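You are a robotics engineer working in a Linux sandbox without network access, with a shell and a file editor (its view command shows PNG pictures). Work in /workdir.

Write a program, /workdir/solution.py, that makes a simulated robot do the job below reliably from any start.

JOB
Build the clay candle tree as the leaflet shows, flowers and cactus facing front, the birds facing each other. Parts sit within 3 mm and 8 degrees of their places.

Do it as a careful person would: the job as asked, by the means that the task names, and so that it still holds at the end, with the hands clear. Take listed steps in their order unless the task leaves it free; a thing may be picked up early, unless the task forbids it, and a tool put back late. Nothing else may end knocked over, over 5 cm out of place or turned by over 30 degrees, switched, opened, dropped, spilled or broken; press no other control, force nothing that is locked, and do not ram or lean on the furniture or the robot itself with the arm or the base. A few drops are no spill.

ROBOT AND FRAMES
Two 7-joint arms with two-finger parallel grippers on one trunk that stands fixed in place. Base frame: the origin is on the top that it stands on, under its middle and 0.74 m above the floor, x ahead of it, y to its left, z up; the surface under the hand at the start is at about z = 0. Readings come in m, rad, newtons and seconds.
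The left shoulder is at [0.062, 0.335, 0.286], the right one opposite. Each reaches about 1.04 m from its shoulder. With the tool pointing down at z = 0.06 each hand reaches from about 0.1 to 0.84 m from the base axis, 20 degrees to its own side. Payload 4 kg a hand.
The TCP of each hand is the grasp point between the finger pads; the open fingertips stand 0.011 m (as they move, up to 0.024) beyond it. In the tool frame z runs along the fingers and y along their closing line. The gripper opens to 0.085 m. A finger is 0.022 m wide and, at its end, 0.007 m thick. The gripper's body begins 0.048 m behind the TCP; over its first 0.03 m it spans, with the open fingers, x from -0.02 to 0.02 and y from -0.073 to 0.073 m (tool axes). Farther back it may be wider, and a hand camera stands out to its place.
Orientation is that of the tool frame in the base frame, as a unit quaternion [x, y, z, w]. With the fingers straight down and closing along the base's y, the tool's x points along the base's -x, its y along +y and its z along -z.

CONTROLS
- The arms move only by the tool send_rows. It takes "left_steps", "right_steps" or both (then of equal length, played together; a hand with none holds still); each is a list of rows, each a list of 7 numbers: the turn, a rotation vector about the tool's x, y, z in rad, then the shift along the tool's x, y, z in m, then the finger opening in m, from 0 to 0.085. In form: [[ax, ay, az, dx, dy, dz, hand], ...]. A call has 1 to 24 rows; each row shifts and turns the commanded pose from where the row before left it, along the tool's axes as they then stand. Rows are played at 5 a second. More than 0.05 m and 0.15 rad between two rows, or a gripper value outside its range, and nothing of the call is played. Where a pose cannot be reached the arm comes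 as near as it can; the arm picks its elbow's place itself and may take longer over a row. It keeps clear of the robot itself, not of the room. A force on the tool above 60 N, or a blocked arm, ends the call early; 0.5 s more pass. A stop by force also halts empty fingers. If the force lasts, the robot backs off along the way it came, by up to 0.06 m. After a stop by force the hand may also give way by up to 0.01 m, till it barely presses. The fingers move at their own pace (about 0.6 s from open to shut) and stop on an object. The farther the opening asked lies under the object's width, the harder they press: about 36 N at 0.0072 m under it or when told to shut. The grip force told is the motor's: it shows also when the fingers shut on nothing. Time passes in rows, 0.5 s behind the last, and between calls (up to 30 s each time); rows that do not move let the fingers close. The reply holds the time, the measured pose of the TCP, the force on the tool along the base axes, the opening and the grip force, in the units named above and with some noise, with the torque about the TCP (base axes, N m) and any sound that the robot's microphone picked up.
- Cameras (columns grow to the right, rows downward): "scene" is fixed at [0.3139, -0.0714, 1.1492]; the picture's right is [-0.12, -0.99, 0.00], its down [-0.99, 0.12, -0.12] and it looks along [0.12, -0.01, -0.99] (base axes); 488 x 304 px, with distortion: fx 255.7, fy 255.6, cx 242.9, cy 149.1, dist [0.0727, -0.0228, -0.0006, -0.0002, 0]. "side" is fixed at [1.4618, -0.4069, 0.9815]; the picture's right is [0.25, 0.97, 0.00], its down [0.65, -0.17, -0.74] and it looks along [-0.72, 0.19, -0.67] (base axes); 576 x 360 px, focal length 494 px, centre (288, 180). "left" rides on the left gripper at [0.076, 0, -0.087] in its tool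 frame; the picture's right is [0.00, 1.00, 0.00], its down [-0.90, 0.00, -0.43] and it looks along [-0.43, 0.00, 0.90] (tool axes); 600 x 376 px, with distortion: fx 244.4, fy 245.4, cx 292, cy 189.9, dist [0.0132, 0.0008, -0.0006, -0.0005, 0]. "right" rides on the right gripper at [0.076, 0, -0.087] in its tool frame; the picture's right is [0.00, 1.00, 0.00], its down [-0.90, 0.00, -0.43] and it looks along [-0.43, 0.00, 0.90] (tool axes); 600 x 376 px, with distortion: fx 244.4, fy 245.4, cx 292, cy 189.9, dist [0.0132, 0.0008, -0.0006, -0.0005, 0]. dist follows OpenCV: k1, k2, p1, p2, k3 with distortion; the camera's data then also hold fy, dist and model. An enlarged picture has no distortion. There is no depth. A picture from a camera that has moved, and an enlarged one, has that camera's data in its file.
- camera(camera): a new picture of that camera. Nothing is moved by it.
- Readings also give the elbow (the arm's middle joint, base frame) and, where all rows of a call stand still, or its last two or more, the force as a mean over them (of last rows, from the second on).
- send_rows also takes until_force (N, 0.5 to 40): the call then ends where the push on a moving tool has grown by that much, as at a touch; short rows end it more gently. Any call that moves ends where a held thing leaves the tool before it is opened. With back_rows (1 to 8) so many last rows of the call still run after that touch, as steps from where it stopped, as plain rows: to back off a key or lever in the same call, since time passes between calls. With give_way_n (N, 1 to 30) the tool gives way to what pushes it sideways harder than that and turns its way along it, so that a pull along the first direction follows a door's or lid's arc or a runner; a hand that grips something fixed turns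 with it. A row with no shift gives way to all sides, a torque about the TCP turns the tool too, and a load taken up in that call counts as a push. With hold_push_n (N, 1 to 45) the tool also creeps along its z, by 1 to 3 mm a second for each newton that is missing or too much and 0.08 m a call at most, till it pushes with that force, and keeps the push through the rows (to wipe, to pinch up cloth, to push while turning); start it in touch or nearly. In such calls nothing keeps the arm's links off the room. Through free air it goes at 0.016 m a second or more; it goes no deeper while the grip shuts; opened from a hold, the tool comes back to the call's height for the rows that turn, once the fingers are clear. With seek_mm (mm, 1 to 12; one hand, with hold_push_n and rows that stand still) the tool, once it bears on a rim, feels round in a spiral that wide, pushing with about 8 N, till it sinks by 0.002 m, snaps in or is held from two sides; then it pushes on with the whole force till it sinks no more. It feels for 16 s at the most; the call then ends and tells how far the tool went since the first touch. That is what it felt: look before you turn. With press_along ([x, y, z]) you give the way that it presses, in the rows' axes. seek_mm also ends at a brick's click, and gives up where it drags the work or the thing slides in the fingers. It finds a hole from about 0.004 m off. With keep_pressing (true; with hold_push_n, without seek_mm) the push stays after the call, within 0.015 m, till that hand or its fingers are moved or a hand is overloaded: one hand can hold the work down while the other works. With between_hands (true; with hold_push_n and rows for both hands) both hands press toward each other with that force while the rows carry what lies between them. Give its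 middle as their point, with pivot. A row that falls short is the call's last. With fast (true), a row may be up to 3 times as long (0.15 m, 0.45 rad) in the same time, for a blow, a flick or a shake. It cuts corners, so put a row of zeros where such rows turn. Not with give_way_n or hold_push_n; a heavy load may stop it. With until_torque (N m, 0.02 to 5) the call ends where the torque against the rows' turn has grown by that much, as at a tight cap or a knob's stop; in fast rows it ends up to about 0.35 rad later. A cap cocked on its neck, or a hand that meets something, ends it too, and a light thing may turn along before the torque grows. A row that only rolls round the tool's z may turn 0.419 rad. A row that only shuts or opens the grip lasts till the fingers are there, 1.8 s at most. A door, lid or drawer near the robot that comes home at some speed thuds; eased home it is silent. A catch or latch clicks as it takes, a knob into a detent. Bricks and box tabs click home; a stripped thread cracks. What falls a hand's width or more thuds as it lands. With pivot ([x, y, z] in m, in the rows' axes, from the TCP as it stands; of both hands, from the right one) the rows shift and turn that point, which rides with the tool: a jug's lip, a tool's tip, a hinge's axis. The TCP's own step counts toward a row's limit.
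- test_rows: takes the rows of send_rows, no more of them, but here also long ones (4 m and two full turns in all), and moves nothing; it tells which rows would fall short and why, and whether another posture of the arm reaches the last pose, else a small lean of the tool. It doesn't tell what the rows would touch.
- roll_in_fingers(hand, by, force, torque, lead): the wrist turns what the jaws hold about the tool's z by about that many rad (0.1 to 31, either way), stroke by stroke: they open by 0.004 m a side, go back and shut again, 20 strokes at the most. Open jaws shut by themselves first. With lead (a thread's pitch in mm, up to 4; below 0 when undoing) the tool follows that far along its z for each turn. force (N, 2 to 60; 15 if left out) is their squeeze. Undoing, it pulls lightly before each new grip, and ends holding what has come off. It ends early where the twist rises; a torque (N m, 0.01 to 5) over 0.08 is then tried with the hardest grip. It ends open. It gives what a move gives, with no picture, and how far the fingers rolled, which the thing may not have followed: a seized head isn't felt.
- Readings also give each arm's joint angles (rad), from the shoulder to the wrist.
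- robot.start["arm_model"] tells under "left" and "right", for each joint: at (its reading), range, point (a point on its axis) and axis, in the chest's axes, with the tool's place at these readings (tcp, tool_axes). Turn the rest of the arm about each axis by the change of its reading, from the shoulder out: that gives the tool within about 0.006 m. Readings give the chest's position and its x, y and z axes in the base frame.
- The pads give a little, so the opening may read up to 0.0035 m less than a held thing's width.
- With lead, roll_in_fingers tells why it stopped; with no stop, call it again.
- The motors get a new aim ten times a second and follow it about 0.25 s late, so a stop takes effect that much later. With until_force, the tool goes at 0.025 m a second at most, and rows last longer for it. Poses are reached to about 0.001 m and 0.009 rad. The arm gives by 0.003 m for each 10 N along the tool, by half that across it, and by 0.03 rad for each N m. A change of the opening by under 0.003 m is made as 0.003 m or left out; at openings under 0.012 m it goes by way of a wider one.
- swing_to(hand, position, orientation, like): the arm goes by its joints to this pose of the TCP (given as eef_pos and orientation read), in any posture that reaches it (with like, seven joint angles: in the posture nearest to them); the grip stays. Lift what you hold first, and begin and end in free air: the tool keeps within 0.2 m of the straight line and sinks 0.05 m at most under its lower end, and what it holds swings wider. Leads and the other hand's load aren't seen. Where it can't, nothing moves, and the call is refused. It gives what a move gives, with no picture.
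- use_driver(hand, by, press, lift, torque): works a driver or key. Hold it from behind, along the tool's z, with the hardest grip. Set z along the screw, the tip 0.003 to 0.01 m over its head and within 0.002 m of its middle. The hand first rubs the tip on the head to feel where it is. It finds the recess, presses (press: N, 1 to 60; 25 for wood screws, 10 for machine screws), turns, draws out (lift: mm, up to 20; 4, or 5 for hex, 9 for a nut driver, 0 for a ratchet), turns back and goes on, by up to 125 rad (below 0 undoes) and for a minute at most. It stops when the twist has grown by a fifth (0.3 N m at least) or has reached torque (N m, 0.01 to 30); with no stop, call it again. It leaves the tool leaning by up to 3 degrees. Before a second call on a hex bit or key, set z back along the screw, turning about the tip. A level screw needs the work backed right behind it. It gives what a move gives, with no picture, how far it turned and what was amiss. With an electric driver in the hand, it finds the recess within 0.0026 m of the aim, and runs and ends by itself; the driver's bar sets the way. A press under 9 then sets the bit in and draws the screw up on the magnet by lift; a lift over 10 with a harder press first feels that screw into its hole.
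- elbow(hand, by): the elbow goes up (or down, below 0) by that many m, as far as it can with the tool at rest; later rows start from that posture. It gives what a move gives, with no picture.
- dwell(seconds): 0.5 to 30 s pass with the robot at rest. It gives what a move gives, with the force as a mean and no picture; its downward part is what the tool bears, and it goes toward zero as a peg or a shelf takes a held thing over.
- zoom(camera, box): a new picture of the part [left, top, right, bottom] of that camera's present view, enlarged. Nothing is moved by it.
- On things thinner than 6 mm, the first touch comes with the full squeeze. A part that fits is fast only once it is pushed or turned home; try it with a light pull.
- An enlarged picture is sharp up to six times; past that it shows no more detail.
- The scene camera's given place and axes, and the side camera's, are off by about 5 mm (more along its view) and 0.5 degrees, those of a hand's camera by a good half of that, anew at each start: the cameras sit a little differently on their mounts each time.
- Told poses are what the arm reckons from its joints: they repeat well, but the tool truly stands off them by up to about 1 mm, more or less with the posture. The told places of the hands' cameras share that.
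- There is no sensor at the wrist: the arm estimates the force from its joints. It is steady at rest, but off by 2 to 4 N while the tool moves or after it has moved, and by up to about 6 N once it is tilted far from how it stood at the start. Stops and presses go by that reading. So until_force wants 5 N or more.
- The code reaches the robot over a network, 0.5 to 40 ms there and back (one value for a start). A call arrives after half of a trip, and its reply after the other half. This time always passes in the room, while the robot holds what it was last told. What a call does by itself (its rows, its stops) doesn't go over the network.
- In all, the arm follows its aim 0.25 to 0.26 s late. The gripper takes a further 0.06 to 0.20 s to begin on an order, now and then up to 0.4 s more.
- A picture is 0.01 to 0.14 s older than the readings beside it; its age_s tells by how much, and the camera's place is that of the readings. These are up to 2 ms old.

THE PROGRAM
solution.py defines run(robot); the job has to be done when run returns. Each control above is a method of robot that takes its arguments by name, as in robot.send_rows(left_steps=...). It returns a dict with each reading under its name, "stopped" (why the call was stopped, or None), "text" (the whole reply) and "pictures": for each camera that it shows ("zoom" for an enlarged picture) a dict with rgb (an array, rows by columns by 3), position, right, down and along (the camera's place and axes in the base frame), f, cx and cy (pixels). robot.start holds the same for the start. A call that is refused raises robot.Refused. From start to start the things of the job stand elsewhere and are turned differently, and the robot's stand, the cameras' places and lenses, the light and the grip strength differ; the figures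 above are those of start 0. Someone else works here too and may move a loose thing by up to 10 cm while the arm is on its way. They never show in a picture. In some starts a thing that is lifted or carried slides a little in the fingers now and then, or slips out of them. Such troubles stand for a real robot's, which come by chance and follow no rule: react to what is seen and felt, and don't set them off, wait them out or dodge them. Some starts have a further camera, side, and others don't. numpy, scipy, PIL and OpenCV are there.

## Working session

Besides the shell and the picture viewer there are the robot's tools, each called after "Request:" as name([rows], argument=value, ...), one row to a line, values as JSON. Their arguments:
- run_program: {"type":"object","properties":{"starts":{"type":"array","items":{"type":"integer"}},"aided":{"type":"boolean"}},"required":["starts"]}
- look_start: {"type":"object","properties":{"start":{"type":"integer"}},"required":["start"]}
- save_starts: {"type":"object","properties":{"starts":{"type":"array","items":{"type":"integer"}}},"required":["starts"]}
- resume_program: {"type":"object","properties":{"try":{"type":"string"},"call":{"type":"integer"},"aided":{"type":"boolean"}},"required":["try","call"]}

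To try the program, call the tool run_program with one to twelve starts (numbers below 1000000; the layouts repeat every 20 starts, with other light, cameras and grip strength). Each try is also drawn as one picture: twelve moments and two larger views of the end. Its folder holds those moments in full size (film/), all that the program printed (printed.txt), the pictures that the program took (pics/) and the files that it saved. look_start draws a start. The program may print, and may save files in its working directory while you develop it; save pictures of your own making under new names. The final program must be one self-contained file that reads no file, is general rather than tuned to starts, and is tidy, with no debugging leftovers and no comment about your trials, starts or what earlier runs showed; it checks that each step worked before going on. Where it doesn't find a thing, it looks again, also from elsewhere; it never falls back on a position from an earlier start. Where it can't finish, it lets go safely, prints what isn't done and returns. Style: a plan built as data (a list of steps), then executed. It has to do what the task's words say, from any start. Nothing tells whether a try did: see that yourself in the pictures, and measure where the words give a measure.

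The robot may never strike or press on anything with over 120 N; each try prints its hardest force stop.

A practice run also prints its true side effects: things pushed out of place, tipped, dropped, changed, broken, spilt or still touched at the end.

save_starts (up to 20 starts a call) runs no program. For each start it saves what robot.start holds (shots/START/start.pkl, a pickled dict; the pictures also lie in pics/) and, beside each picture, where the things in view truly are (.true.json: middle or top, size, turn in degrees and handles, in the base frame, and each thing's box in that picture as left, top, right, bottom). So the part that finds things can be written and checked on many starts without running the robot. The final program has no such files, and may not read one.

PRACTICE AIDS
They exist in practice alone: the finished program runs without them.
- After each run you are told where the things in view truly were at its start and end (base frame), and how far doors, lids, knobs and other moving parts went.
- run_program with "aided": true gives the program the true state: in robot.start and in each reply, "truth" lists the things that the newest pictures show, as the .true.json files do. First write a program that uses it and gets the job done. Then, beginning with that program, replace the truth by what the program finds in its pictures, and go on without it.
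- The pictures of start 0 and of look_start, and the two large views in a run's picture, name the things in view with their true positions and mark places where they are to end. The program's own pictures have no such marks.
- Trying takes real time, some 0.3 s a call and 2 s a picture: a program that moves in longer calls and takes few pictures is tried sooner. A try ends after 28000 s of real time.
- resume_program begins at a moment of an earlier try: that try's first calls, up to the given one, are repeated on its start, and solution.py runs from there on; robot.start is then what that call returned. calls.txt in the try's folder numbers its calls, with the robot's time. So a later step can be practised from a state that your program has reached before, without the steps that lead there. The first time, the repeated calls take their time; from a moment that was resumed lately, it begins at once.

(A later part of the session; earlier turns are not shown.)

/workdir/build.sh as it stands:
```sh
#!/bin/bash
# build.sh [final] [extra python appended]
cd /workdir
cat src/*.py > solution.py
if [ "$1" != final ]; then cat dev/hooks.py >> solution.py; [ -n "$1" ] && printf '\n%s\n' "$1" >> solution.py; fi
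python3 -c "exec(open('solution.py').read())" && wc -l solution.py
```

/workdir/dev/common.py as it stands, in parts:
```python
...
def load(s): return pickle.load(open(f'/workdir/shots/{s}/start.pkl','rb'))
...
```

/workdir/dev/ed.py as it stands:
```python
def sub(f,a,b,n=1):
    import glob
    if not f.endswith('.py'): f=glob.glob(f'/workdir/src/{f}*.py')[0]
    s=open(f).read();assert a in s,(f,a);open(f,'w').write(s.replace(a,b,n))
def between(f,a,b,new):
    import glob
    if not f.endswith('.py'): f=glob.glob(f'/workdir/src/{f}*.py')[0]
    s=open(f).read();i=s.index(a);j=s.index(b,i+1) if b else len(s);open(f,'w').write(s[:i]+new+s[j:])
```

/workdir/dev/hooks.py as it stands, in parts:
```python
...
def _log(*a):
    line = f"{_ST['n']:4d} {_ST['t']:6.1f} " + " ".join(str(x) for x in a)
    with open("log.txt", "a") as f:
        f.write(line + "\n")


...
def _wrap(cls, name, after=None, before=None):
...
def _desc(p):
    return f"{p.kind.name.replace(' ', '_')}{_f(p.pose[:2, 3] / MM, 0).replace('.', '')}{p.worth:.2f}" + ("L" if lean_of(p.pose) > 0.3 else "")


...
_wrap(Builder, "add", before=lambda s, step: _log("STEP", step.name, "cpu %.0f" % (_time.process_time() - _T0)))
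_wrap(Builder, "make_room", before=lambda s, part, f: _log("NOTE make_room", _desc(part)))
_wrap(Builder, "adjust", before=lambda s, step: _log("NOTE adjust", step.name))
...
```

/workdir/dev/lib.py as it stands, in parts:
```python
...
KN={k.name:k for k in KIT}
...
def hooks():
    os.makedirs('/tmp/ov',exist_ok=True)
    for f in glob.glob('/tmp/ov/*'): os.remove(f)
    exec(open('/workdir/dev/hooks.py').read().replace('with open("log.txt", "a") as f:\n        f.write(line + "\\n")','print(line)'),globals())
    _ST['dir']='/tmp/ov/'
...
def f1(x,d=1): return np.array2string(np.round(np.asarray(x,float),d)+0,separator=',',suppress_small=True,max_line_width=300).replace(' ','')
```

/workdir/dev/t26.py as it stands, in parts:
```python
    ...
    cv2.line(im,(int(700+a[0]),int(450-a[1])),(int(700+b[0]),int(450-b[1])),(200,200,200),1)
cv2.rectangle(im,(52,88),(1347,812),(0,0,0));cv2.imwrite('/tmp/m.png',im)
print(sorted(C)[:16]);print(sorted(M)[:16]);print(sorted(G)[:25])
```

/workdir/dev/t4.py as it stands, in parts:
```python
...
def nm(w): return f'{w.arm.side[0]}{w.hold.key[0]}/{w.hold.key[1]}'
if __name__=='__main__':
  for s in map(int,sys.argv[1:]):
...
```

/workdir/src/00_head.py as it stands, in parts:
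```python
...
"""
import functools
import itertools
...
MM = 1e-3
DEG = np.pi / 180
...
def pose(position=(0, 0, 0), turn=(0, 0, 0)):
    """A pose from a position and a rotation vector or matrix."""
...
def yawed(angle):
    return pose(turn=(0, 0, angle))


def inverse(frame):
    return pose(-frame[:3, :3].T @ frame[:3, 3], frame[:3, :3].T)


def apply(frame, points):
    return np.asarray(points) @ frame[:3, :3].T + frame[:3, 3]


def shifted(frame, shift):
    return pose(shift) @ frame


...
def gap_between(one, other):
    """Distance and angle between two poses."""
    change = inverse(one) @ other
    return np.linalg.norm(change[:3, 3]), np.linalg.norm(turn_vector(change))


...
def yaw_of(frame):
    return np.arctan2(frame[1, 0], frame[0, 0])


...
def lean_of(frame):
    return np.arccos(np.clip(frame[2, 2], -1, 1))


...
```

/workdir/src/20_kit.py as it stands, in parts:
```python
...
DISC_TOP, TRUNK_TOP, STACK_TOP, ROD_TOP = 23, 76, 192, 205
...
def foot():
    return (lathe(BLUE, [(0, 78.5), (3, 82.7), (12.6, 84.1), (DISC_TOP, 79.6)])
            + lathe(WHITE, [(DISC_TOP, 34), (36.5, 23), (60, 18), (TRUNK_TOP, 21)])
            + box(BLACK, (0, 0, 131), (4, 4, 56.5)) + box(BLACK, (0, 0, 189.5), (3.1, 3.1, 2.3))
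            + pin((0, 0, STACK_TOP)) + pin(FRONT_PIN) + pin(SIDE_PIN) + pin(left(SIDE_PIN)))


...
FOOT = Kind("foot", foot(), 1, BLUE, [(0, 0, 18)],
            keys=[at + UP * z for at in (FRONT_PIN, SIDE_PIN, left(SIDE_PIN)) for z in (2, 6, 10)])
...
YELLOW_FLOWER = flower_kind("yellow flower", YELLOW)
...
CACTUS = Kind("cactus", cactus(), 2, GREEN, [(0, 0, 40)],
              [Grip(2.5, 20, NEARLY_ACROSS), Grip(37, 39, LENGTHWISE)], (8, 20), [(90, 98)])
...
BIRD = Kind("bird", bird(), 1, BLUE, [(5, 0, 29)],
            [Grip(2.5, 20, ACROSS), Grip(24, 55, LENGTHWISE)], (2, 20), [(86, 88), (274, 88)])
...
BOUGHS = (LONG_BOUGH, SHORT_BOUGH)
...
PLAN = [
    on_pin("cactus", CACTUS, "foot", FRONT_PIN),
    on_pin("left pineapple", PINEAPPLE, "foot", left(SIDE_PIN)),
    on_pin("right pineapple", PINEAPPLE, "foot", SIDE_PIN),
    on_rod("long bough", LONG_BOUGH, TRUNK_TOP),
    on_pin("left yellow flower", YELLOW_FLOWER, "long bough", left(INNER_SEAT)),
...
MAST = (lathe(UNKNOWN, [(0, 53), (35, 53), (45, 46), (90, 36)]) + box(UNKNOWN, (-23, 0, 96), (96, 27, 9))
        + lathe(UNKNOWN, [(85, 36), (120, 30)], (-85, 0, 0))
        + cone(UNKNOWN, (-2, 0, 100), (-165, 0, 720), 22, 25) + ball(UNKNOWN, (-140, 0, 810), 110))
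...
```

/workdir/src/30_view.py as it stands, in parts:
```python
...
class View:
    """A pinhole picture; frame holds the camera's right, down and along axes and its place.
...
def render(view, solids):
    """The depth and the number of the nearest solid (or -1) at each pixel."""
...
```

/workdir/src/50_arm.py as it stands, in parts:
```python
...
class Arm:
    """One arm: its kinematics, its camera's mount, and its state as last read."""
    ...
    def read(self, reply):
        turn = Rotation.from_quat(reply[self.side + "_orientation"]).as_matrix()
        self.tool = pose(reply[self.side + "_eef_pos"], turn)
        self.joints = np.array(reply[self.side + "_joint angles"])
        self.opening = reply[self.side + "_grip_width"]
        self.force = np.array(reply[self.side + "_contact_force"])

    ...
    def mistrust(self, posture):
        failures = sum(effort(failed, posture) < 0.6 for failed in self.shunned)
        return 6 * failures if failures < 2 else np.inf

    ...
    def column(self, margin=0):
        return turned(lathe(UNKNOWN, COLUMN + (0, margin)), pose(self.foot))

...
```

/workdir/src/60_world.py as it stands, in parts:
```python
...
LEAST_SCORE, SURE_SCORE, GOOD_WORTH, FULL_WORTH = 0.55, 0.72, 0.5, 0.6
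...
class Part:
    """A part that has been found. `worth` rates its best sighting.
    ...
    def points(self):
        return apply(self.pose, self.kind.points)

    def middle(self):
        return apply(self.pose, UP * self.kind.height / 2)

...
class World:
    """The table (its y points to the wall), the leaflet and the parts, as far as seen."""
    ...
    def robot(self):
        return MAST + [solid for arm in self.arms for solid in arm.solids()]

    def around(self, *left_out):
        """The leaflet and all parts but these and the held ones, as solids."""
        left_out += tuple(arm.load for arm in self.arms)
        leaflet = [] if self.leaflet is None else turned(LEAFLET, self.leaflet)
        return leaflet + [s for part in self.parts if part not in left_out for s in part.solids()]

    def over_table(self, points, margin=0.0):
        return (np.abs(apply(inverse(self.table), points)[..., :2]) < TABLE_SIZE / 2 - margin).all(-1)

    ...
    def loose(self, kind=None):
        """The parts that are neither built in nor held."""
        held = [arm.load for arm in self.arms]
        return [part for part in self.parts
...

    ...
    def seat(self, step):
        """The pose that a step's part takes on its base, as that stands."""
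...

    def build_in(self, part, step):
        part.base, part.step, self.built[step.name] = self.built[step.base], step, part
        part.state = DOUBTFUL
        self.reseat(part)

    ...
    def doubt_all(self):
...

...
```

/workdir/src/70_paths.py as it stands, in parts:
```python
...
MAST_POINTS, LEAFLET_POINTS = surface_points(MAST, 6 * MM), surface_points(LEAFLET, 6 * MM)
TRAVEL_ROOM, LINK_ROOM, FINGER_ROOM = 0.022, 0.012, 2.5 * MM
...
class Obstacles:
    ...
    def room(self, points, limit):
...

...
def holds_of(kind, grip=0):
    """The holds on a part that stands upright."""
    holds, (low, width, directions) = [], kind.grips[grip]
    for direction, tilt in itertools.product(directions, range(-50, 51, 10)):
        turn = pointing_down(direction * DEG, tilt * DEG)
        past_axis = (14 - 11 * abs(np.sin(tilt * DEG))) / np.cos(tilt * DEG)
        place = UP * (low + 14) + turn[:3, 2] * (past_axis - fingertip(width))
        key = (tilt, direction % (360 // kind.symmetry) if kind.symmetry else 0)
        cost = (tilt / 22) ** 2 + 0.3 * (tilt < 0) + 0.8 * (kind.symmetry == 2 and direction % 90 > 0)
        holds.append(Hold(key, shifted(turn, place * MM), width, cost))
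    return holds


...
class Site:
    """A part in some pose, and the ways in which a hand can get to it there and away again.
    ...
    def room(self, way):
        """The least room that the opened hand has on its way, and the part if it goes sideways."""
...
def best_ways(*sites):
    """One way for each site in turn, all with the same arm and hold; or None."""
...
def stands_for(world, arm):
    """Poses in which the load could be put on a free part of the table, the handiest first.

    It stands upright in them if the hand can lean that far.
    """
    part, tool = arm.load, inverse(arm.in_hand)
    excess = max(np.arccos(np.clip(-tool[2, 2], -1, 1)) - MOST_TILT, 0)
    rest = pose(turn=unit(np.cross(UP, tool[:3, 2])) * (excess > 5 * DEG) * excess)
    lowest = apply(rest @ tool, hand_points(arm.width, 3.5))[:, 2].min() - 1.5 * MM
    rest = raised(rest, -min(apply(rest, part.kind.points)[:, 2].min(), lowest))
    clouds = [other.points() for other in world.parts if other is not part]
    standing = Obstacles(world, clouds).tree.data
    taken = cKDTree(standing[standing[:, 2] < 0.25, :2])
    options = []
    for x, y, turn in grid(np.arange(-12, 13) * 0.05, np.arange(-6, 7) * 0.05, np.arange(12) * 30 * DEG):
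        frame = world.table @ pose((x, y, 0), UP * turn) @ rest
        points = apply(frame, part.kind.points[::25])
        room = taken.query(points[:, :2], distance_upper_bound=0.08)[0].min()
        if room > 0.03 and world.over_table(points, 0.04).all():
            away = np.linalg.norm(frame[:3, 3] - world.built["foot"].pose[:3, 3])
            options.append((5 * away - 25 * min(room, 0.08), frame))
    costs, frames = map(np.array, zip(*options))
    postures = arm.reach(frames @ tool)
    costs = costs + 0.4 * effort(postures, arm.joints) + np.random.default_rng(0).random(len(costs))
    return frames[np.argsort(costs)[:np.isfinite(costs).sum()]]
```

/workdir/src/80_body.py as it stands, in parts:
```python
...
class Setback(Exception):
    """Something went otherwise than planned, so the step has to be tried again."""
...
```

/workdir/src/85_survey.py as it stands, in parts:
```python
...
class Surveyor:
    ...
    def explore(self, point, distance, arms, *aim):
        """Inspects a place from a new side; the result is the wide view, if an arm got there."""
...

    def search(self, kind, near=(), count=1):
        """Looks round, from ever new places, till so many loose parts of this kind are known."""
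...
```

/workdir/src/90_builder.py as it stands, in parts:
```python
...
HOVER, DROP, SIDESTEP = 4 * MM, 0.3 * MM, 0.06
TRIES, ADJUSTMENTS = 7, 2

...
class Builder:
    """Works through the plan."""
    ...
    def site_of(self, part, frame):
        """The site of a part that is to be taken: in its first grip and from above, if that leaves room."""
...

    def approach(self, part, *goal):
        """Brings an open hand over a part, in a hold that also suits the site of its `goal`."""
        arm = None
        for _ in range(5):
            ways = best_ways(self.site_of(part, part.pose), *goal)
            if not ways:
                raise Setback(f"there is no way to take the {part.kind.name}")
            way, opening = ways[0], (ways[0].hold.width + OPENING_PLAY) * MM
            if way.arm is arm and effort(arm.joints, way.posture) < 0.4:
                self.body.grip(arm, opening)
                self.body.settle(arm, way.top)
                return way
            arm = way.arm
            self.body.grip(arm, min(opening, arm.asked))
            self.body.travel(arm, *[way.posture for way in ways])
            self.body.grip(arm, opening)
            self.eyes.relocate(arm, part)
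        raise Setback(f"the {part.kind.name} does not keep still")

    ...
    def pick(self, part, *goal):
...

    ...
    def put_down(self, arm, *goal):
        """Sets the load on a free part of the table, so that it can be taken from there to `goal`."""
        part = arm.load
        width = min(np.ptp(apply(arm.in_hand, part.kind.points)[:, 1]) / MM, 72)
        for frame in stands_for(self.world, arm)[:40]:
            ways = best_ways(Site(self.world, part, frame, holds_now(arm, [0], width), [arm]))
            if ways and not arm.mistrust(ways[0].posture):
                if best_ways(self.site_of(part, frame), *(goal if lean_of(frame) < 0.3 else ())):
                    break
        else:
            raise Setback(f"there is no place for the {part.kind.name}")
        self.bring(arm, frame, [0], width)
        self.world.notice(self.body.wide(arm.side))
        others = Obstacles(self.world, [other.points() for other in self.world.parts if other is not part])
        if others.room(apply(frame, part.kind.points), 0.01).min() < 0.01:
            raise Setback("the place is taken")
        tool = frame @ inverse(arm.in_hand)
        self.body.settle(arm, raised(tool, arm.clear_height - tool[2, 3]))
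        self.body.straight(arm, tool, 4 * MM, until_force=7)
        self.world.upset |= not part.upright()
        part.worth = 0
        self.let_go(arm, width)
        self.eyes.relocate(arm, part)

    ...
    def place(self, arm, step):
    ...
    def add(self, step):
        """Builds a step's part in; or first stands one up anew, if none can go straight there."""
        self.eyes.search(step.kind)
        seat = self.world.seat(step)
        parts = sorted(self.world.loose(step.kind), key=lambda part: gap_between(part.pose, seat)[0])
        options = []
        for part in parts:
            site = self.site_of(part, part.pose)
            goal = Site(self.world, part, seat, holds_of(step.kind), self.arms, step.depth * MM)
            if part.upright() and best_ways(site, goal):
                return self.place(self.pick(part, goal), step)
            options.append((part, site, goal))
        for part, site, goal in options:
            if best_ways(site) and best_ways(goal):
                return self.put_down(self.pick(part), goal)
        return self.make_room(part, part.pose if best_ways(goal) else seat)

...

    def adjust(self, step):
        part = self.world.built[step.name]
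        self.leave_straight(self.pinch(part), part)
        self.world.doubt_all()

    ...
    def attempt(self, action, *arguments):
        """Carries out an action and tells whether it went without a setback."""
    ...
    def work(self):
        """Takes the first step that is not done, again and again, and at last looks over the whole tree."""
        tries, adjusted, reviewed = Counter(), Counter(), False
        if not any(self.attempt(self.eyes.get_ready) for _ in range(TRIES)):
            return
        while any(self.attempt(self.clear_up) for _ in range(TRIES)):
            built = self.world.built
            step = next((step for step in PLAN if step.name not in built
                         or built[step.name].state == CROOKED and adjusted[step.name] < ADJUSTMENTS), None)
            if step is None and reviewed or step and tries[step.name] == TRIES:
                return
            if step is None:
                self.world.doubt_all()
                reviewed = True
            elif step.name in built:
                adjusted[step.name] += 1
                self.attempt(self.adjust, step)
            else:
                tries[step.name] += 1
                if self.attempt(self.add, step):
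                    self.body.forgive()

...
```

```bash
cd /workdir/dev; cat > t28.py <<'E'
"""planning on made-up layouts: t28.py seed..."""
from t4 import *
W=pickle.load(open('/workdir/dev/layouts.pkl','rb'));D=load(0)
def synth(seed):
    rng=np.random.default_rng(seed)
    if seed<20: A=B=W[seed]
    else: A,B=W[rng.integers(20)],W[rng.integers(14)]
    arms=[Arm(h,D) for h in('left','right')];w=World(arms);w.table=A['table'];w.leaflet=A['leaflet'];w.unexplored=0
    fix=[(a.foot[:2],.066) for a in arms]+[(np.zeros(2),.071),(np.array([-.085,0]),.05)]
    for n,p in B['parts']:
        k=KN[n]
        if seed>=20:
          p0=A['table']@inverse(B['table'])@p
          for t in range(300):
            p=shifted(p0,np.r_[rng.normal(size=2)*(.01+t*.001),0])@yawed(rng.uniform(-np.pi,np.pi) if k not in BOUGHS else rng.normal()*.1)
            P=apply(p,k.points[::4])[:,:2]
            if all(np.linalg.norm(P-c,axis=1).min()>r for c,r in fix) and w.over_table(apply(p,k.points[::4]),.01).all() and min(np.linalg.norm(p[:2,3]-a.foot[:2]) for a in arms)<.62\
               and all(cKDTree(P).query(q.points()[::4,:2])[0].min()>.019 for q in w.parts if gap_between(q.pose,p)[0]<.35): break
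        w.parts.append(Part(k,p,1))
    f=w.loose(FOOT)[0];f.base=w.built['foot']=f
    b=Builder.__new__(Builder);b.world=w;b.arms=arms;return b
def plan(s):
    B=synth(s);w=B.world;t0=time.time();out=[]
    for st in PLAN:
        tg=w.seat(st);c=sorted(w.loose(st.kind),key=lambda p:gap_between(p.pose,tg)[0]);res=None
        for p in c:
            a=B.site_of(p,p.pose);b=Site(w,p,tg,holds_of(p.kind),w.arms,st.depth*MM);ways=best_ways(a,b)
            if ways: res='side'*bool(a.beside);break
        if res is None:
            p=c[0] if c else Part(st.kind,tg,1);b=Site(w,p,tg,holds_of(p.kind),w.arms,st.depth*MM)
            wb=best_ways(b);wa=None
            for p in c:
                wa=best_ways(B.site_of(p,p.pose))
                if wa: break
            if c and not wa:
                keep=w.parts;w.parts=[q for q in keep if q.base or q is p];alone=best_ways(B.site_of(p,p.pose));w.parts=keep
            res=('' if not c else ('stage' if wa[0].hold.width==p.kind.grips[0].width else 'grip2') if wa else ('room' if alone else 'NOPICK')+f1(p.pose[:2,3]/MM,0)+'%.0f'%(yaw_of(p.pose)/DEG))
            if not wb:
                keep=w.parts;w.parts=[q for q in keep if q.base or q is p];alone=best_ways(Site(w,p,tg,holds_of(p.kind),w.arms,st.depth*MM));w.parts=keep
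                res+='/seatroom' if alone else '/NOPLACE'+f1(tg[:2,3]/MM,0)
        if res: out.append(''.join(x[0] for x in st.name.split())+'='+res.replace('.',''))
        if not c: w.parts.append(p)
        w.build_in(p,st)
    f=w.built['foot'].pose
    print(s,'foot',f1(f[:2,3]/MM,0).replace('.',''),'%.0f'%(yaw_of(f)/DEG),round(time.time()-t0),'s',' '.join(out),flush=True)
if __name__=='__main__':
    for s in map(int,sys.argv[1:]): plan(s)
E
(OMP_NUM_THREADS=1 ../py t28.py $(seq 0 2 19) > /tmp/a.txt 2>&1 &  OMP_NUM_THREADS=1 ../py t28.py $(seq 1 2 19) > /tmp/b.txt 2>&1; wait); cat /tmp/a.txt /tmp/b.txt | sort -n
```

```text
0 foot [457,-233] -11 20 s lpf=side lc=side
1 foot [355,-216] 118 23 s 
2 foot [299,-157] -83 20 s 
3 foot [299,-182] 133 20 s 
4 foot [336,-274] 137 14 s 
5 foot [185,-130] 173 26 s rpf=grip2
6 foot [300,-102] 39 24 s rpf=grip2
7 foot [343,-217] -41 14 s 
8 foot [340,-110] 52 21 s rpf=side
9 foot [396,-221] 51 14 s 
10 foot [342,133] 139 27 s 
11 foot [234,-147] -180 17 s tb=side
12 foot [261,-289] 156 16 s rpf=grip2
13 foot [285,-171] -45 15 s 
14 foot [333,-139] -50 14 s 
15 foot [217,-137] 35 13 s lyf=side
16 foot [374,-201] -128 14 s 
17 foot [320,-220] 135 16 s 
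18 foot [246,-258] -83 17 s 
19 foot [222,-132] -129 22 s c=stage ryf=NOPICK[86,-58]-167
```

```bash
cd /workdir/dev; grep -A14 "STEP right yellow" ../runs/014_start39/log.txt | cut -c1-170; grep -A12 "STEP right pink" ../runs/014_start26/log.txt | cut -c1-170; (OMP_NUM_THREADS=1 timeout 550 ../py t28.py $(seq 20 2 70) > /tmp/a.txt 2>&1 &  OMP_NUM_THREADS=1 timeout 550 ../py t28.py $(seq 21 2 70) > /tmp/b.txt 2>&1; wait); cat /tmp/a.txt /tmp/b.txt | sort -n
```

```text
 197  296.2 STEP right yellow flower cpu 79
 198  298.5   swing r [-0.2,0.05,0.,1.4,0.,1.7,-2.93] off 0.17 [384.,-395.,434.]
 199  301.9   swing l [0.7,1.09,0.,0.73,-0.11,1.45,-0.68] off 0.03 [523.,-109.,97.]
 199  301.9   grip l 0.033 -> 0.0332 drift [0.,0.,0.][0.,0.,0.]
 201  301.9   fit yellow flower 1 agree 0.99 moved [1.,0.1,0.1][0.,0.,-8.8] at [522.1,-109.6,0.1] yaw -8.8 lean 0.0
 201  301.9   grip l 0.033 -> 0.0332 drift [0.,0.,0.][0.,0.,0.]
 202  303.8   straight l 1.4 err [0.3,0.,0.2] [0.1,-0.2,-0.1] F [0.9,-1.5,-1.6] 
 203  307.1   straight l 68.8 err [-0.5,-0.1,-0.6] [0.1,-0.1,-0.1] F [1.3,-2.,-1.] {'until_force': 8}
 204  308.0   grip l 0 -> 0.02 drift [0.1,0.1,-0.3][0.,0.1,-0.]
 205  308.0   fit yellow flower 1 agree 0.90 moved [-0.,-0.1,-0.1][0.,-0.,-0.1] at [522.1,-109.7,-0.] yaw -8.9 lean 0.0
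 206  309.6   straight l 68.9 err [0.5,-0.4,0.2] [0.1,0.1,-0.1] F [1.2,-0.8,-1.4] 
 207  314.7   swing l [1.4,0.67,0.,1.27,0.13,1.31,0.82] off 0.01 [186.,-177.,195.]
 208  314.7   in hand [3.1,-0.1,28.1] change [0.1,-0.,-0.][0.,-0.2,0.6] true [0.6,1.3,0.6] yaw -0.1 tilt 0 foot [-0.3,0.2,0.3] yaw 0.9 tilt 0 alike 0.55
 209  314.7   fit foot 1 agree 0.84 moved [0.3,0.2,0.3][0.,0.,0.3] at [222.3,-132.4,0.3] yaw -129.6 lean 0.0
 209  314.7   fit long bough 1 agree 0.91 moved [0.5,0.1,0.3][-0.,0.6,-0.3] at [222.,-132.8,76.5] yaw -129.7 lean 0.6
 222  388.3 STEP right pink flower cpu 187
 223  391.2   swing r [0.69,0.05,0.03,1.89,0.,1.21,-0.35] off 0.07 [308.,-139.,285.]
 224  393.9   swing r [0.25,0.75,0.,1.47,0.,0.92,-1.04] off 0.01 [578.,-194.,96.]
 224  393.9   grip r 0.033 -> 0.0329 drift [0.,0.,0.][0.,0.,0.]
 226  393.9   fit pink flower 1 agree 0.98 moved [-0.3,0.7,0.1][0.,0.,10.4] at [582.7,-195.,0.1] yaw 122.9 lean 0.0
 226  393.9   grip r 0.033 -> 0.0329 drift [0.,0.,0.][0.,0.,0.]
 227  395.7   straight r 4.8 err [0.2,0.,-0.2] [0.2,-0.2,0.2] F [1.6,-0.1,-0.7] 
 228  399.0   straight r 68.4 err [-0.2,-0.2,-0.2] [0.2,-0.2,0.4] F [1.3,0.6,0.] {'until_force': 8}
 229  400.0   grip r 0 -> 0.02 drift [-0.1,0.1,-0.][0.,0.,0.5]
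 230  400.0   fit pink flower 1 agree 0.84 moved [-0.1,0.,-0.][0.,-0.,-0.] at [582.7,-195.1,0.] yaw 122.9 lean 0.0
 231  401.5   straight r 68.8 err [0.,-0.3,0.1] [0.2,-0.2,-0.2] F [0.6,0.4,-0.6] 
 232  405.9   swing r [0.73,0.4,0.,1.72,-0.01,1.02,-0.04] off 0.00 [380.,-37.,198.]
 233  405.9   in hand [0.2,-0.2,26.6] change [-0.1,-0.,0.1][-0.2,0.1,-0.1] true [0.2,0.1,-0.2] yaw 0.8 tilt 0 foot [-0.7,0.1,0.8] yaw -0.2 tilt 0 alike 0.50
20 foot [300,-157] 141 21 s ryf=room[86,0]-110
21 foot [367,-172] 82 27 s 
22 foot [179,-228] -132 15 s 
23 foot [428,-190] -88 17 s 
24 foot [355,-223] 139 20 s rb=grip2
25 foot [328,181] 138 15 s lpf=side
26 foot [269,-82] 115 27 s rpf=room[198,29]-87
27 foot [434,-180] -12 23 s tb=NOPICK[355,-394]132
28 foot [277,-91] 57 25 s ryf=grip2 tb=side
29 foot [263,-346] -141 13 s 
30 foot [297,-178] 167 15 s 
31 foot [296,257] -79 13 s 
32 foot [305,-160] -147 15 s 
33 foot [293,-87] -50 21 s rpf=side
34 foot [410,-173] 43 16 s 
35 foot [346,-192] -63 23 s tc=side
36 foot [309,-168] -117 19 s ryf=side
37 foot [399,-180] 125 31 s tb=NOPICK[306,-361]-169
38 foot [298,-159] -126 23 s c=stage rpf=side rb=grip2
39 foot [266,-149] -111 18 s tb=side
40 foot [238,-254] 26 17 s 
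41 foot [288,-171] 73 14 s 
42 foot [340,-138] -59 17 s 
43 foot [339,85] 83 14 s 
44 foot [364,-215] -73 17 s 
45 foot [258,-198] 119 17 s 
46 foot [306,248] -26 15 s 
47 foot [351,-165] 87 24 s 
48 foot [278,-207] -117 17 s 
49 foot [311,-242] -143 14 s rb=grip2
50 foot [192,-83] 36 31 s ryf=NOPICK[86,-19]-44 rb=grip2
51 foot [286,-173] -144 17 s rpf=side
52 foot [257,-36] -125 53 s rpf=side sb=NOPICK[90,24]161
53 foot [343,-193] 145 22 s 
54 foot [287,-167] 161 21 s ryf=room[90,-24]19 rpf=room[417,-389]17
55 foot [172,-29] 129 33 s ryf=NOPICK[70,71]110 rpf=grip2 rb=grip2
56 foot [368,-133] -49 25 s 
57 foot [397,-140] -6 14 s 
58 foot [282,126] -59 15 s c=stage
59 foot [265,-80] 8 29 s ryf=side
60 foot [345,-209] -47 17 s 
61 foot [286,-231] -112 15 s 
62 foot [325,-115] -24 21 s rpf=side
63 foot [354,-293] -41 16 s c=stage
64 foot [319,191] 159 19 s 
65 foot [436,-198] 23 24 s 
66 foot [137,-194] 123 21 s lyf=stage/NOPLACE[130,-249] lpf=stage/NOPLACE[125,-295] lb=stage/NOPLACE[106,-261] lc=stage/NOPLACE[119,-345] lc=stage/NOPLACE[119,-345]
67 foot [192,-216] 100 17 s 
68 foot [312,-151] 83 22 s rpf=grip2 rb=grip2
69 foot [325,-69] 136 36 s rpf=stage
70 foot [241,-248] 115 22 s ryf=grip2
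```

```bash
cd /workdir/dev; cat > t29.py <<'E'
from t28 import *
ims=[]
for s,x,y in eval(sys.argv[1]):
    w=synth(s).world
    for st in PLAN[:4]:
        p=Part(st.kind,w.seat(st),1);w.parts.append(p);w.build_in(p,st)
    v=View(pose((x*MM,y*MM,3))@pose(turn=(np.pi,0,0)),2200,(180,180),(360,360))
    S=w.around()+MAST[:-2]+[q for a in w.arms for q in a.column()];d,k=render(v,S)
    pal=np.array([(255,60,0),(0,160,0),(0,220,255),(0,120,255),(0,0,230),(180,80,255),(255,255,255),(0,0,0),(60,60,60),(0,0,0),(90,90,140),(170,170,170)],np.uint8)
    im=pal[np.array([q.colour for q in S]+[11])[k]];im[(k!=np.roll(k,1,0))|(k!=np.roll(k,1,1))]//=2
    cv2.putText(im,str(s),(5,20),0,.7,(0,0,0),2);cv2.circle(im,(180,180),24,(0,0,0));ims.append(im)
while len(ims)%4: ims.append(ims[0]*0)
cv2.imwrite('/tmp/m.png',np.vstack([np.hstack(ims[i:i+4]) for i in range(0,len(ims),4)]))
E
../py t29.py "[(19,86,-58),(27,355,-394),(37,306,-361),(50,86,-19),(52,90,24),(55,70,71),(66,130,-249),(54,90,-24)]"; grep -A12 "STEP left yellow" ../runs/014_start39/log.txt | cut -c1-170
```

```text
 172  259.4 STEP left yellow flower cpu 71
 173  265.8   swing r [0.,0.05,0.,1.4,0.,1.7,-2.93] off 0.07 [390.,-329.,434.]
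 174  268.5   swing l [1.89,-0.3,0.,1.55,0.,1.85,-0.43] off 0.00 [1.,153.,478.]
 175  271.5   swing l [1.22,0.28,0.,1.76,-0.36,1.21,-1.2] off 0.02 [90.,-59.,257.]
 176  273.6   swing l [1.22,0.54,0.,1.99,-0.51,0.76,-0.95] off 0.03 [90.,-58.,97.]
 176  273.6   grip l 0.033 -> 0.0332 drift [0.,0.,0.][0.,0.,0.]
 178  273.6   fit yellow flower 1 agree 0.97 moved [0.7,0.2,-0.][0.,0.,-9.2] at [87.2,-58.1,-0.] yaw 13.3 lean 0.0
 178  273.6   grip l 0.033 -> 0.0332 drift [0.,0.,0.][0.,0.,0.]
 179  275.4   straight l 0.5 err [0.7,-0.6,-0.1] [-0.1,0.1,0.1] F [0.,-0.4,-1.6] 
 180  278.7   straight l 68.5 err [0.3,0.1,0.] [-0.,0.2,0.2] F [-0.7,-0.3,1.8] {'until_force': 8}
 181  279.9   grip l 0 -> 0.0192 drift [0.,-0.1,0.1][0.,0.,0.]
 182  279.9   fit yellow flower 1 agree 0.87 moved [-0.,0.2,0.3][0.,-0.,-0.1] at [87.1,-57.8,0.3] yaw 13.3 lean 0.0
 183  281.4   straight l 68.7 err [0.5,0.,0.] [-0.,0.1,0.2] F [1.2,-1.1,-1.4] 
```

View /tmp/m.png

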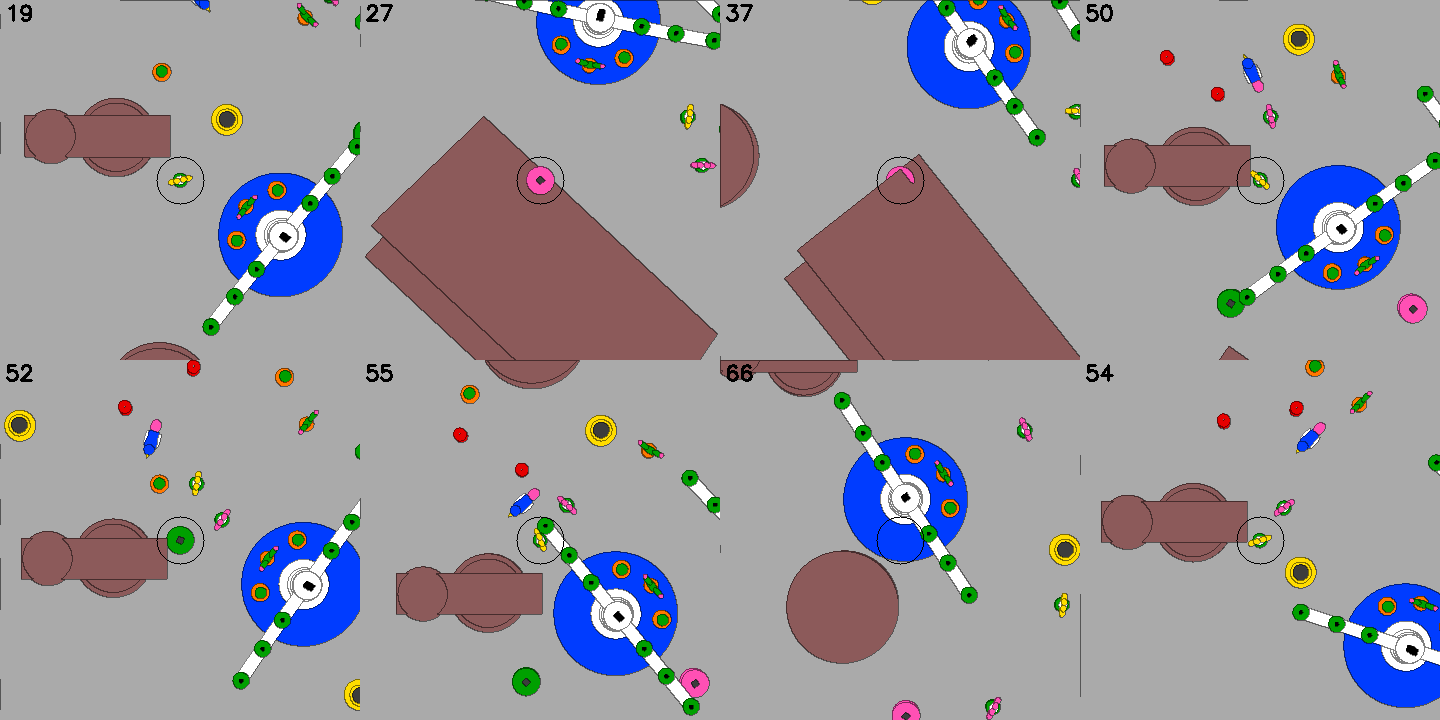

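```bash
cd /workdir/dev; cat > /tmp/q.py <<'E'
import glob,re,numpy as np
for f in sorted(glob.glob('/workdir/runs/01[34]*/log.txt')):
    L=open(f).read().split('\n');after=False;out=[];foot=None;ev=[]
    for l in L:
        if ' READY ' in l:
            foot=np.array(re.search(r'foot\[(-?\d+),(-?\d+)\]',l).groups(),float);n=l.split()[3]
            low=[m for m in re.findall(r'(\w+)\[(-?\d+),(-?\d+)\](\d\.\d+)',l) if float(m[3])<=.5 and np.hypot(*(np.array(m[1:3],float)-foot))<260]
        if 'STEP long bough' in l: after=True
        if after and 'notice' in l:
            for k,x,y,w in re.findall(r'\+(\w+)\[(-?\d+),(-?\d+)\](\d\.\d+)',l):
                d=np.hypot(*(np.array([x,y],float)-foot))
                if d<260: out.append(f'{l.split()[0]}:{k}[{x},{y}]{w} d{d:.0f}')
    print(f.split('/')[-2],n,'low',low,'late',out)
E
python3 /tmp/q.py 2>/dev/null || ../py /tmp/q.py
```

```text
013_start0 20 low [] late ['262:short_bough[645,-239]0.60 d189']
013_start3 19 low [] late []
013_start5 18 low [] late []
014_start20 20 low [] late []
014_start21 19 low [] late ['161:yellow_flower[578,-296]0.48 d237']
014_start22 18 low [('short_bead', '358', '80', '0.45')] late []
014_start25 17 low [] late ['125:long_bough[347,11]0.60 d215']
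014_start26 18 low [] late []
014_start28 19 low [] late []
014_start29 18 low [] late []
014_start30 20 low [] late []
014_start32 17 low [] late []
014_start33 18 low [] late []
014_start38 19 low [] late []
014_start39 17 low [] late []
```

```bash
cd /workdir/dev; cat > /tmp/p.py <<'E'
from ed import *
sub('00','import functools','import copy\nimport functools')
sub('60','''    def build_in(self''','''    def grown(self, steps):
        """The world as it will be after these steps, without the loose parts."""
        world = copy.copy(self)
        world.built = dict(self.built)
        for step in steps:
            world.built.setdefault(step.name, Part(step.kind, world.seat(step), FULL_WORTH))
        world.parts = list(world.built.values())
        return world

    def build_in(self''')
sub('70','range(-50, 51, 10)','range(-50, 61, 10)')
sub('70','''    clouds = [other.points() for other in world.parts if other is not part]
    standing''','''    clouds = [other.points() for other in world.loose() + world.grown(PLAN).parts]
    standing''')
sub('90','''    def approach(self''','''    def hemmed_in(self, part, frame):
        """Whether the growing tree will leave little room to take a part from this pose."""
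        if lean_of(frame) > 0.3 or gap_between(frame, self.world.built["foot"].pose)[0] > 0.26:
            return False
        turn = max(number for number, step in enumerate(PLAN) if step.kind is part.kind)
        site = Site(self.world.grown(PLAN[:turn]), part, frame, holds_of(part.kind), self.arms)
        ways = best_ways(site)
        return not ways or site.room(ways[0]) < FINGER_ROOM + 2 * MM

    def approach(self''')
sub('90','''            if ways and not arm.mistrust(ways[0].posture):
''','''            if ways and not arm.mistrust(ways[0].posture) and not self.hemmed_in(part, frame):
''')
between('90','        return self.make_room(part','    def adjust','''        return self.make_room(part, part.pose if best_ways(goal) else seat, part)

    def make_room(self, part, frame, kept=None):
        """Moves away the loose part, other than `kept`, that stands nearest to a pose of this one."""
        own = cKDTree(apply(frame, part.kind.points))
        gaps = {other: own.query(other.points())[0].min() for other in self.world.loose() if other is not kept}
        for other in sorted(gaps, key=gaps.get):
            if gaps[other] < 0.06 and best_ways(self.site_of(other, other.pose)):
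                return self.put_down(self.pick(other))
        self.eyes.explore(part.middle(), 0.28, self.arms)
        raise Setback(f"there is no room to move the {part.kind.name}")

    def in_the_way(self):
        """The parts to be moved before the long bough goes on, as they could hardly be taken later."""
        later = {step.kind for step in PLAN if step.base != "foot" or step.place[2] > TRUNK_TOP}
        return [part for part in self.world.loose() if "long bough" not in self.world.built
                and part.kind in later and part.worth > GOOD_WORTH and self.hemmed_in(part, part.pose)]

''')
sub('90','''            if step is None:
                self.world.doubt_all()
                reviewed = True
''','''            part = next((part for part in self.in_the_way() if tries[part] < MOVES_ASIDE), None)
            if step is None:
                self.world.doubt_all()
                reviewed = True
            elif part:
                tries[part] += 1
                self.attempt(self.make_room, part, part.pose)
''')
sub('90','TRIES, ADJUSTMENTS = 7, 2','TRIES, ADJUSTMENTS, MOVES_ASIDE = 7, 2, 3')
sub('/workdir/dev/hooks.py','before=lambda s, part, f: _log("NOTE make_room", _desc(part)))','before=lambda s, part, f, *k: _log("NOTE make_room", _desc(part), len(k)))')
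sub('/workdir/dev/t28.py','''    for st in PLAN:
        tg''','''    for p in B.in_the_way():
        ok=best_ways(B.site_of(p,p.pose));out.append(('aside:' if ok else 'STUCK:')+p.kind.name.replace(' ','_')+f1(p.pose[:2,3]/MM,0).replace('.',''))
        if ok: w.parts.remove(p)
    for st in PLAN:
        tg''')
sub('/workdir/dev/t28.py',"if all(np.linalg.norm(P-c,axis=1).min()>r for c,r in fix)","if LF.query(P)[0].min()>.02 and all(np.linalg.norm(P-c,axis=1).min()>r+.03*(k is FOOT)+.03*(k is FOOT and c[0]>0) for c,r in fix)")
sub('/workdir/dev/t28.py',"    for n,p in B['parts']:","    LF=cKDTree(apply(w.leaflet,LEAFLET_POINTS)[:,:2])\n    for n,p in B['parts']:")
E
../py /tmp/p.py; cd ..; ./build.sh; cd dev; (OMP_NUM_THREADS=1 timeout 570 ../py t28.py $(seq 0 2 19) 20 26 28 50 52 54 66 68 70 72 74 76 > /tmp/a.txt 2>&1 &  OMP_NUM_THREADS=1 timeout 570 ../py t28.py $(seq 1 2 19) 27 37 55 69 71 73 75 77 79 81 83 85 > /tmp/b.txt 2>&1; wait); cat /tmp/a.txt /tmp/b.txt | sort -n
```

```text
2407 solution.py
0 foot [457,-233] -11 21 s lpf=side lc=side
1 foot [355,-216] 118 24 s 
2 foot [299,-157] -83 23 s 
3 foot [299,-182] 133 23 s 
4 foot [336,-274] 137 16 s 
5 foot [185,-130] 173 29 s rpf=grip2
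6 foot [300,-102] 39 27 s rpf=grip2
7 foot [343,-217] -41 18 s 
8 foot [340,-110] 52 25 s rpf=side
9 foot [396,-221] 51 16 s 
10 foot [342,133] 139 29 s 
11 foot [234,-147] -180 19 s tb=side
12 foot [261,-289] 156 17 s aside:pink_flower[94,-407]
13 foot [285,-171] -45 18 s 
14 foot [333,-139] -50 17 s 
15 foot [217,-137] 35 15 s lyf=side
16 foot [374,-201] -128 17 s 
17 foot [320,-220] 135 21 s 
18 foot [246,-258] -83 18 s aside:tall_bead[242,-397]
19 foot [222,-132] -129 25 s c=stage ryf=NOPICK[86,-58]-167
20 foot [300,-157] 141 27 s ryf=room[86,0]-110
26 foot [269,-82] 115 29 s aside:pink_flower[198,29]
27 foot [434,-180] -12 18 s 
28 foot [277,-91] 57 30 s ryf=grip2 tb=side
37 foot [399,-180] 125 21 s tc=side
50 foot [192,-83] 36 37 s STUCK:yellow_flower[86,-19] ryf=NOPICK[86,-19]-44 rb=grip2
52 foot [257,-36] -125 59 s rpf=side sb=NOPICK[90,24]161
54 foot [287,-167] 161 19 s 
55 foot [188,-25] -60 33 s aside:yellow_flower[96,49] STUCK:bird[55,99] rb=grip2
66 foot [201,-134] 87 15 s aside:yellow_flower[186,1]
68 foot [312,-151] 83 23 s rpf=grip2 rb=grip2
69 foot [325,-69] 136 24 s aside:cup[441,-163] rpf=stage
70 foot [267,-273] -158 23 s c=stage ryf=grip2
71 foot [227,-111] -177 48 s 
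72 foot [202,-20] 87 29 s aside:yellow_flower[94,25]
73 foot [307,-97] -147 28 s 
74 foot [247,-199] 82 18 s 
75 foot [309,-159] -17 21 s aside:yellow_flower[85,-44]
76 foot [252,-137] -100 16 s aside:tall_bead[234,-269] aside:pink_flower[278,19]
77 foot [264,-59] 165 25 s aside:yellow_flower[144,-49] aside:bird[124,39] rpf=grip2
79 foot [228,-189] -146 17 s 
81 foot [307,-100] 78 32 s rpf=room[192,16]147
83 foot [260,-142] 67 22 s ryf=grip2
85 foot [340,-143] -18 21 s aside:pink_flower[450,-230]
```

```bash
cd /workdir/dev; sed -i 's/        w.build_in(p,st)/        p.pose=tg;w.build_in(p,st)/' t28.py t4.py; (OMP_NUM_THREADS=1 timeout 570 ../py t28.py $(seq 0 2 19) 20 26 28 50 52 54 66 68 70 72 74 76 78 80 82 > /tmp/a.txt 2>&1 &  OMP_NUM_THREADS=1 timeout 570 ../py t28.py $(seq 1 2 19) 55 69 71 73 75 77 79 81 83 85 87 89 91 93 > /tmp/b.txt 2>&1; wait); cat /tmp/a.txt /tmp/b.txt | sort -n | grep -v "s $"
```

```text
0 foot [457,-233] -11 21 s lc=side
5 foot [185,-130] 173 24 s rpf=grip2
12 foot [261,-289] 156 16 s aside:pink_flower[94,-407]
18 foot [246,-258] -83 15 s aside:tall_bead[242,-397] ryf=stage
19 foot [222,-132] -129 19 s c=stage rb=stage
20 foot [300,-157] 141 22 s ryf=room[86,0]-110
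26 foot [269,-82] 115 30 s aside:pink_flower[198,29]
50 foot [192,-83] 36 33 s STUCK:yellow_flower[86,-19] ryf=room[86,-19]-44 rb=grip2
55 foot [188,-25] -60 26 s aside:yellow_flower[96,49] STUCK:bird[55,99] rb=room[55,99]25
66 foot [201,-134] 87 14 s aside:yellow_flower[186,1]
68 foot [312,-151] 83 16 s rb=grip2
69 foot [325,-69] 136 20 s aside:cup[441,-163]
70 foot [267,-273] -158 21 s c=stage ryf=grip2 rpf=stage rc=stage/NOPLACE[126,-331] rc=stage/NOPLACE[126,-331]
72 foot [202,-20] 87 22 s aside:yellow_flower[94,25]
75 foot [309,-159] -17 21 s aside:yellow_flower[85,-44]
76 foot [252,-137] -100 16 s aside:tall_bead[234,-269] aside:pink_flower[278,19]
77 foot [264,-59] 165 18 s aside:yellow_flower[144,-49] aside:bird[124,39]
78 foot [195,-151] -66 18 s aside:short_bead[93,-17]
79 foot [228,-189] -146 21 s rc=stage/NOPLACE[102,-275] rc=stage/NOPLACE[102,-275]
80 foot [272,-262] -180 21 s rc=stage/NOPLACE[120,-263] rc=stage/NOPLACE[120,-263]
82 foot [215,-93] 128 19 s aside:pink_flower[86,33]
85 foot [340,-143] -18 21 s aside:pink_flower[450,-230]
87 foot [232,-209] 167 21 s aside:yellow_flower[73,-62]
89 foot [319,-85] -121 19 s rpf=grip2
93 foot [204,-96] -68 17 s aside:pink_flower[137,39]
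```

```bash
cd /workdir; grep -l "slipped out\|left the\|leaves" runs/*/log.txt; grep -h -B4 -A4 "slipped out" runs/*/log.txt | cut -c1-200 | head -70; cat runs/*/log.txt | grep -c "grip . 0 ->"
```

```text
runs/011_start0/log.txt
 133  197.5   grip l 0 -> 0.0381 drift [0.2,-0.1,0.1][0.2,0.,0.1]
 134  197.5   fit long bough 1 agree 0.95 moved [-0.8,1.4,0.][0.,0.,0.] sd [0.1,0.1,0.] at [512.7,-47.6,-0.7] yaw 137.5 lean 0.0
 135  198.9   straight l 77.5 err [-0.3,0.3,0.3] [0.1,0.,0.2] F [0.1,0.,-1.7] 
 136  204.6 STOPPED swing_to stopped (left hand): the held thing left the tool; the commanded pose is now the measured one
 136  204.6 SETBACK the part slipped out
 136  204.6 STEP long bough cpu 49
 137  208.6   swing l [0.8,0.05,0.,1.4,0.,1.7,-0.15] off 0.01 [289.,92.,434.]
 138  211.0   swing r [-0.04,0.37,0.,1.39,-0.18,1.57,-0.73] off 0.02 [464.,-289.,319.]
 139  211.0   notice -pink_flower[384,-20]0.60 +long_bough[492,-138]0.53
437
```

```bash
cd /workdir; cat > dev/grip2.py <<'E'

_SECOND = set()
_site_of, _b_init = Builder.site_of, Builder.__init__
def _init2(self, robot):
    _b_init(self, robot)
    rng = np.random.default_rng(int(abs(robot.start["pictures"]["scene"]["position"][0]) * 1e6))
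    _SECOND.update([[CACTUS], [BIRD], [YELLOW_FLOWER], []][rng.integers(4)])
    _log("NOTE second grip for", *[k.name for k in _SECOND])
def _site2(self, part, frame):
    if part.kind in _SECOND and part.base is None:
        site = Site(self.world, part, frame, holds_of(part.kind, 1), self.arms)
        if best_ways(site):
            return site
    return _site_of(self, part, frame)
Builder.site_of, Builder.__init__ = _site2, _init2
_wrap(Builder, "pick", lambda s, k, out, part, *g: _SECOND.discard(part.kind))
E
./build.sh "$(cat dev/grip2.py)"; ./py dev/lint.py
```

```text
2424 solution.py
undefined []
unused ['run']
unread attrs ['force']
unknown attrs ['astype']
long 3 lines 2229
```

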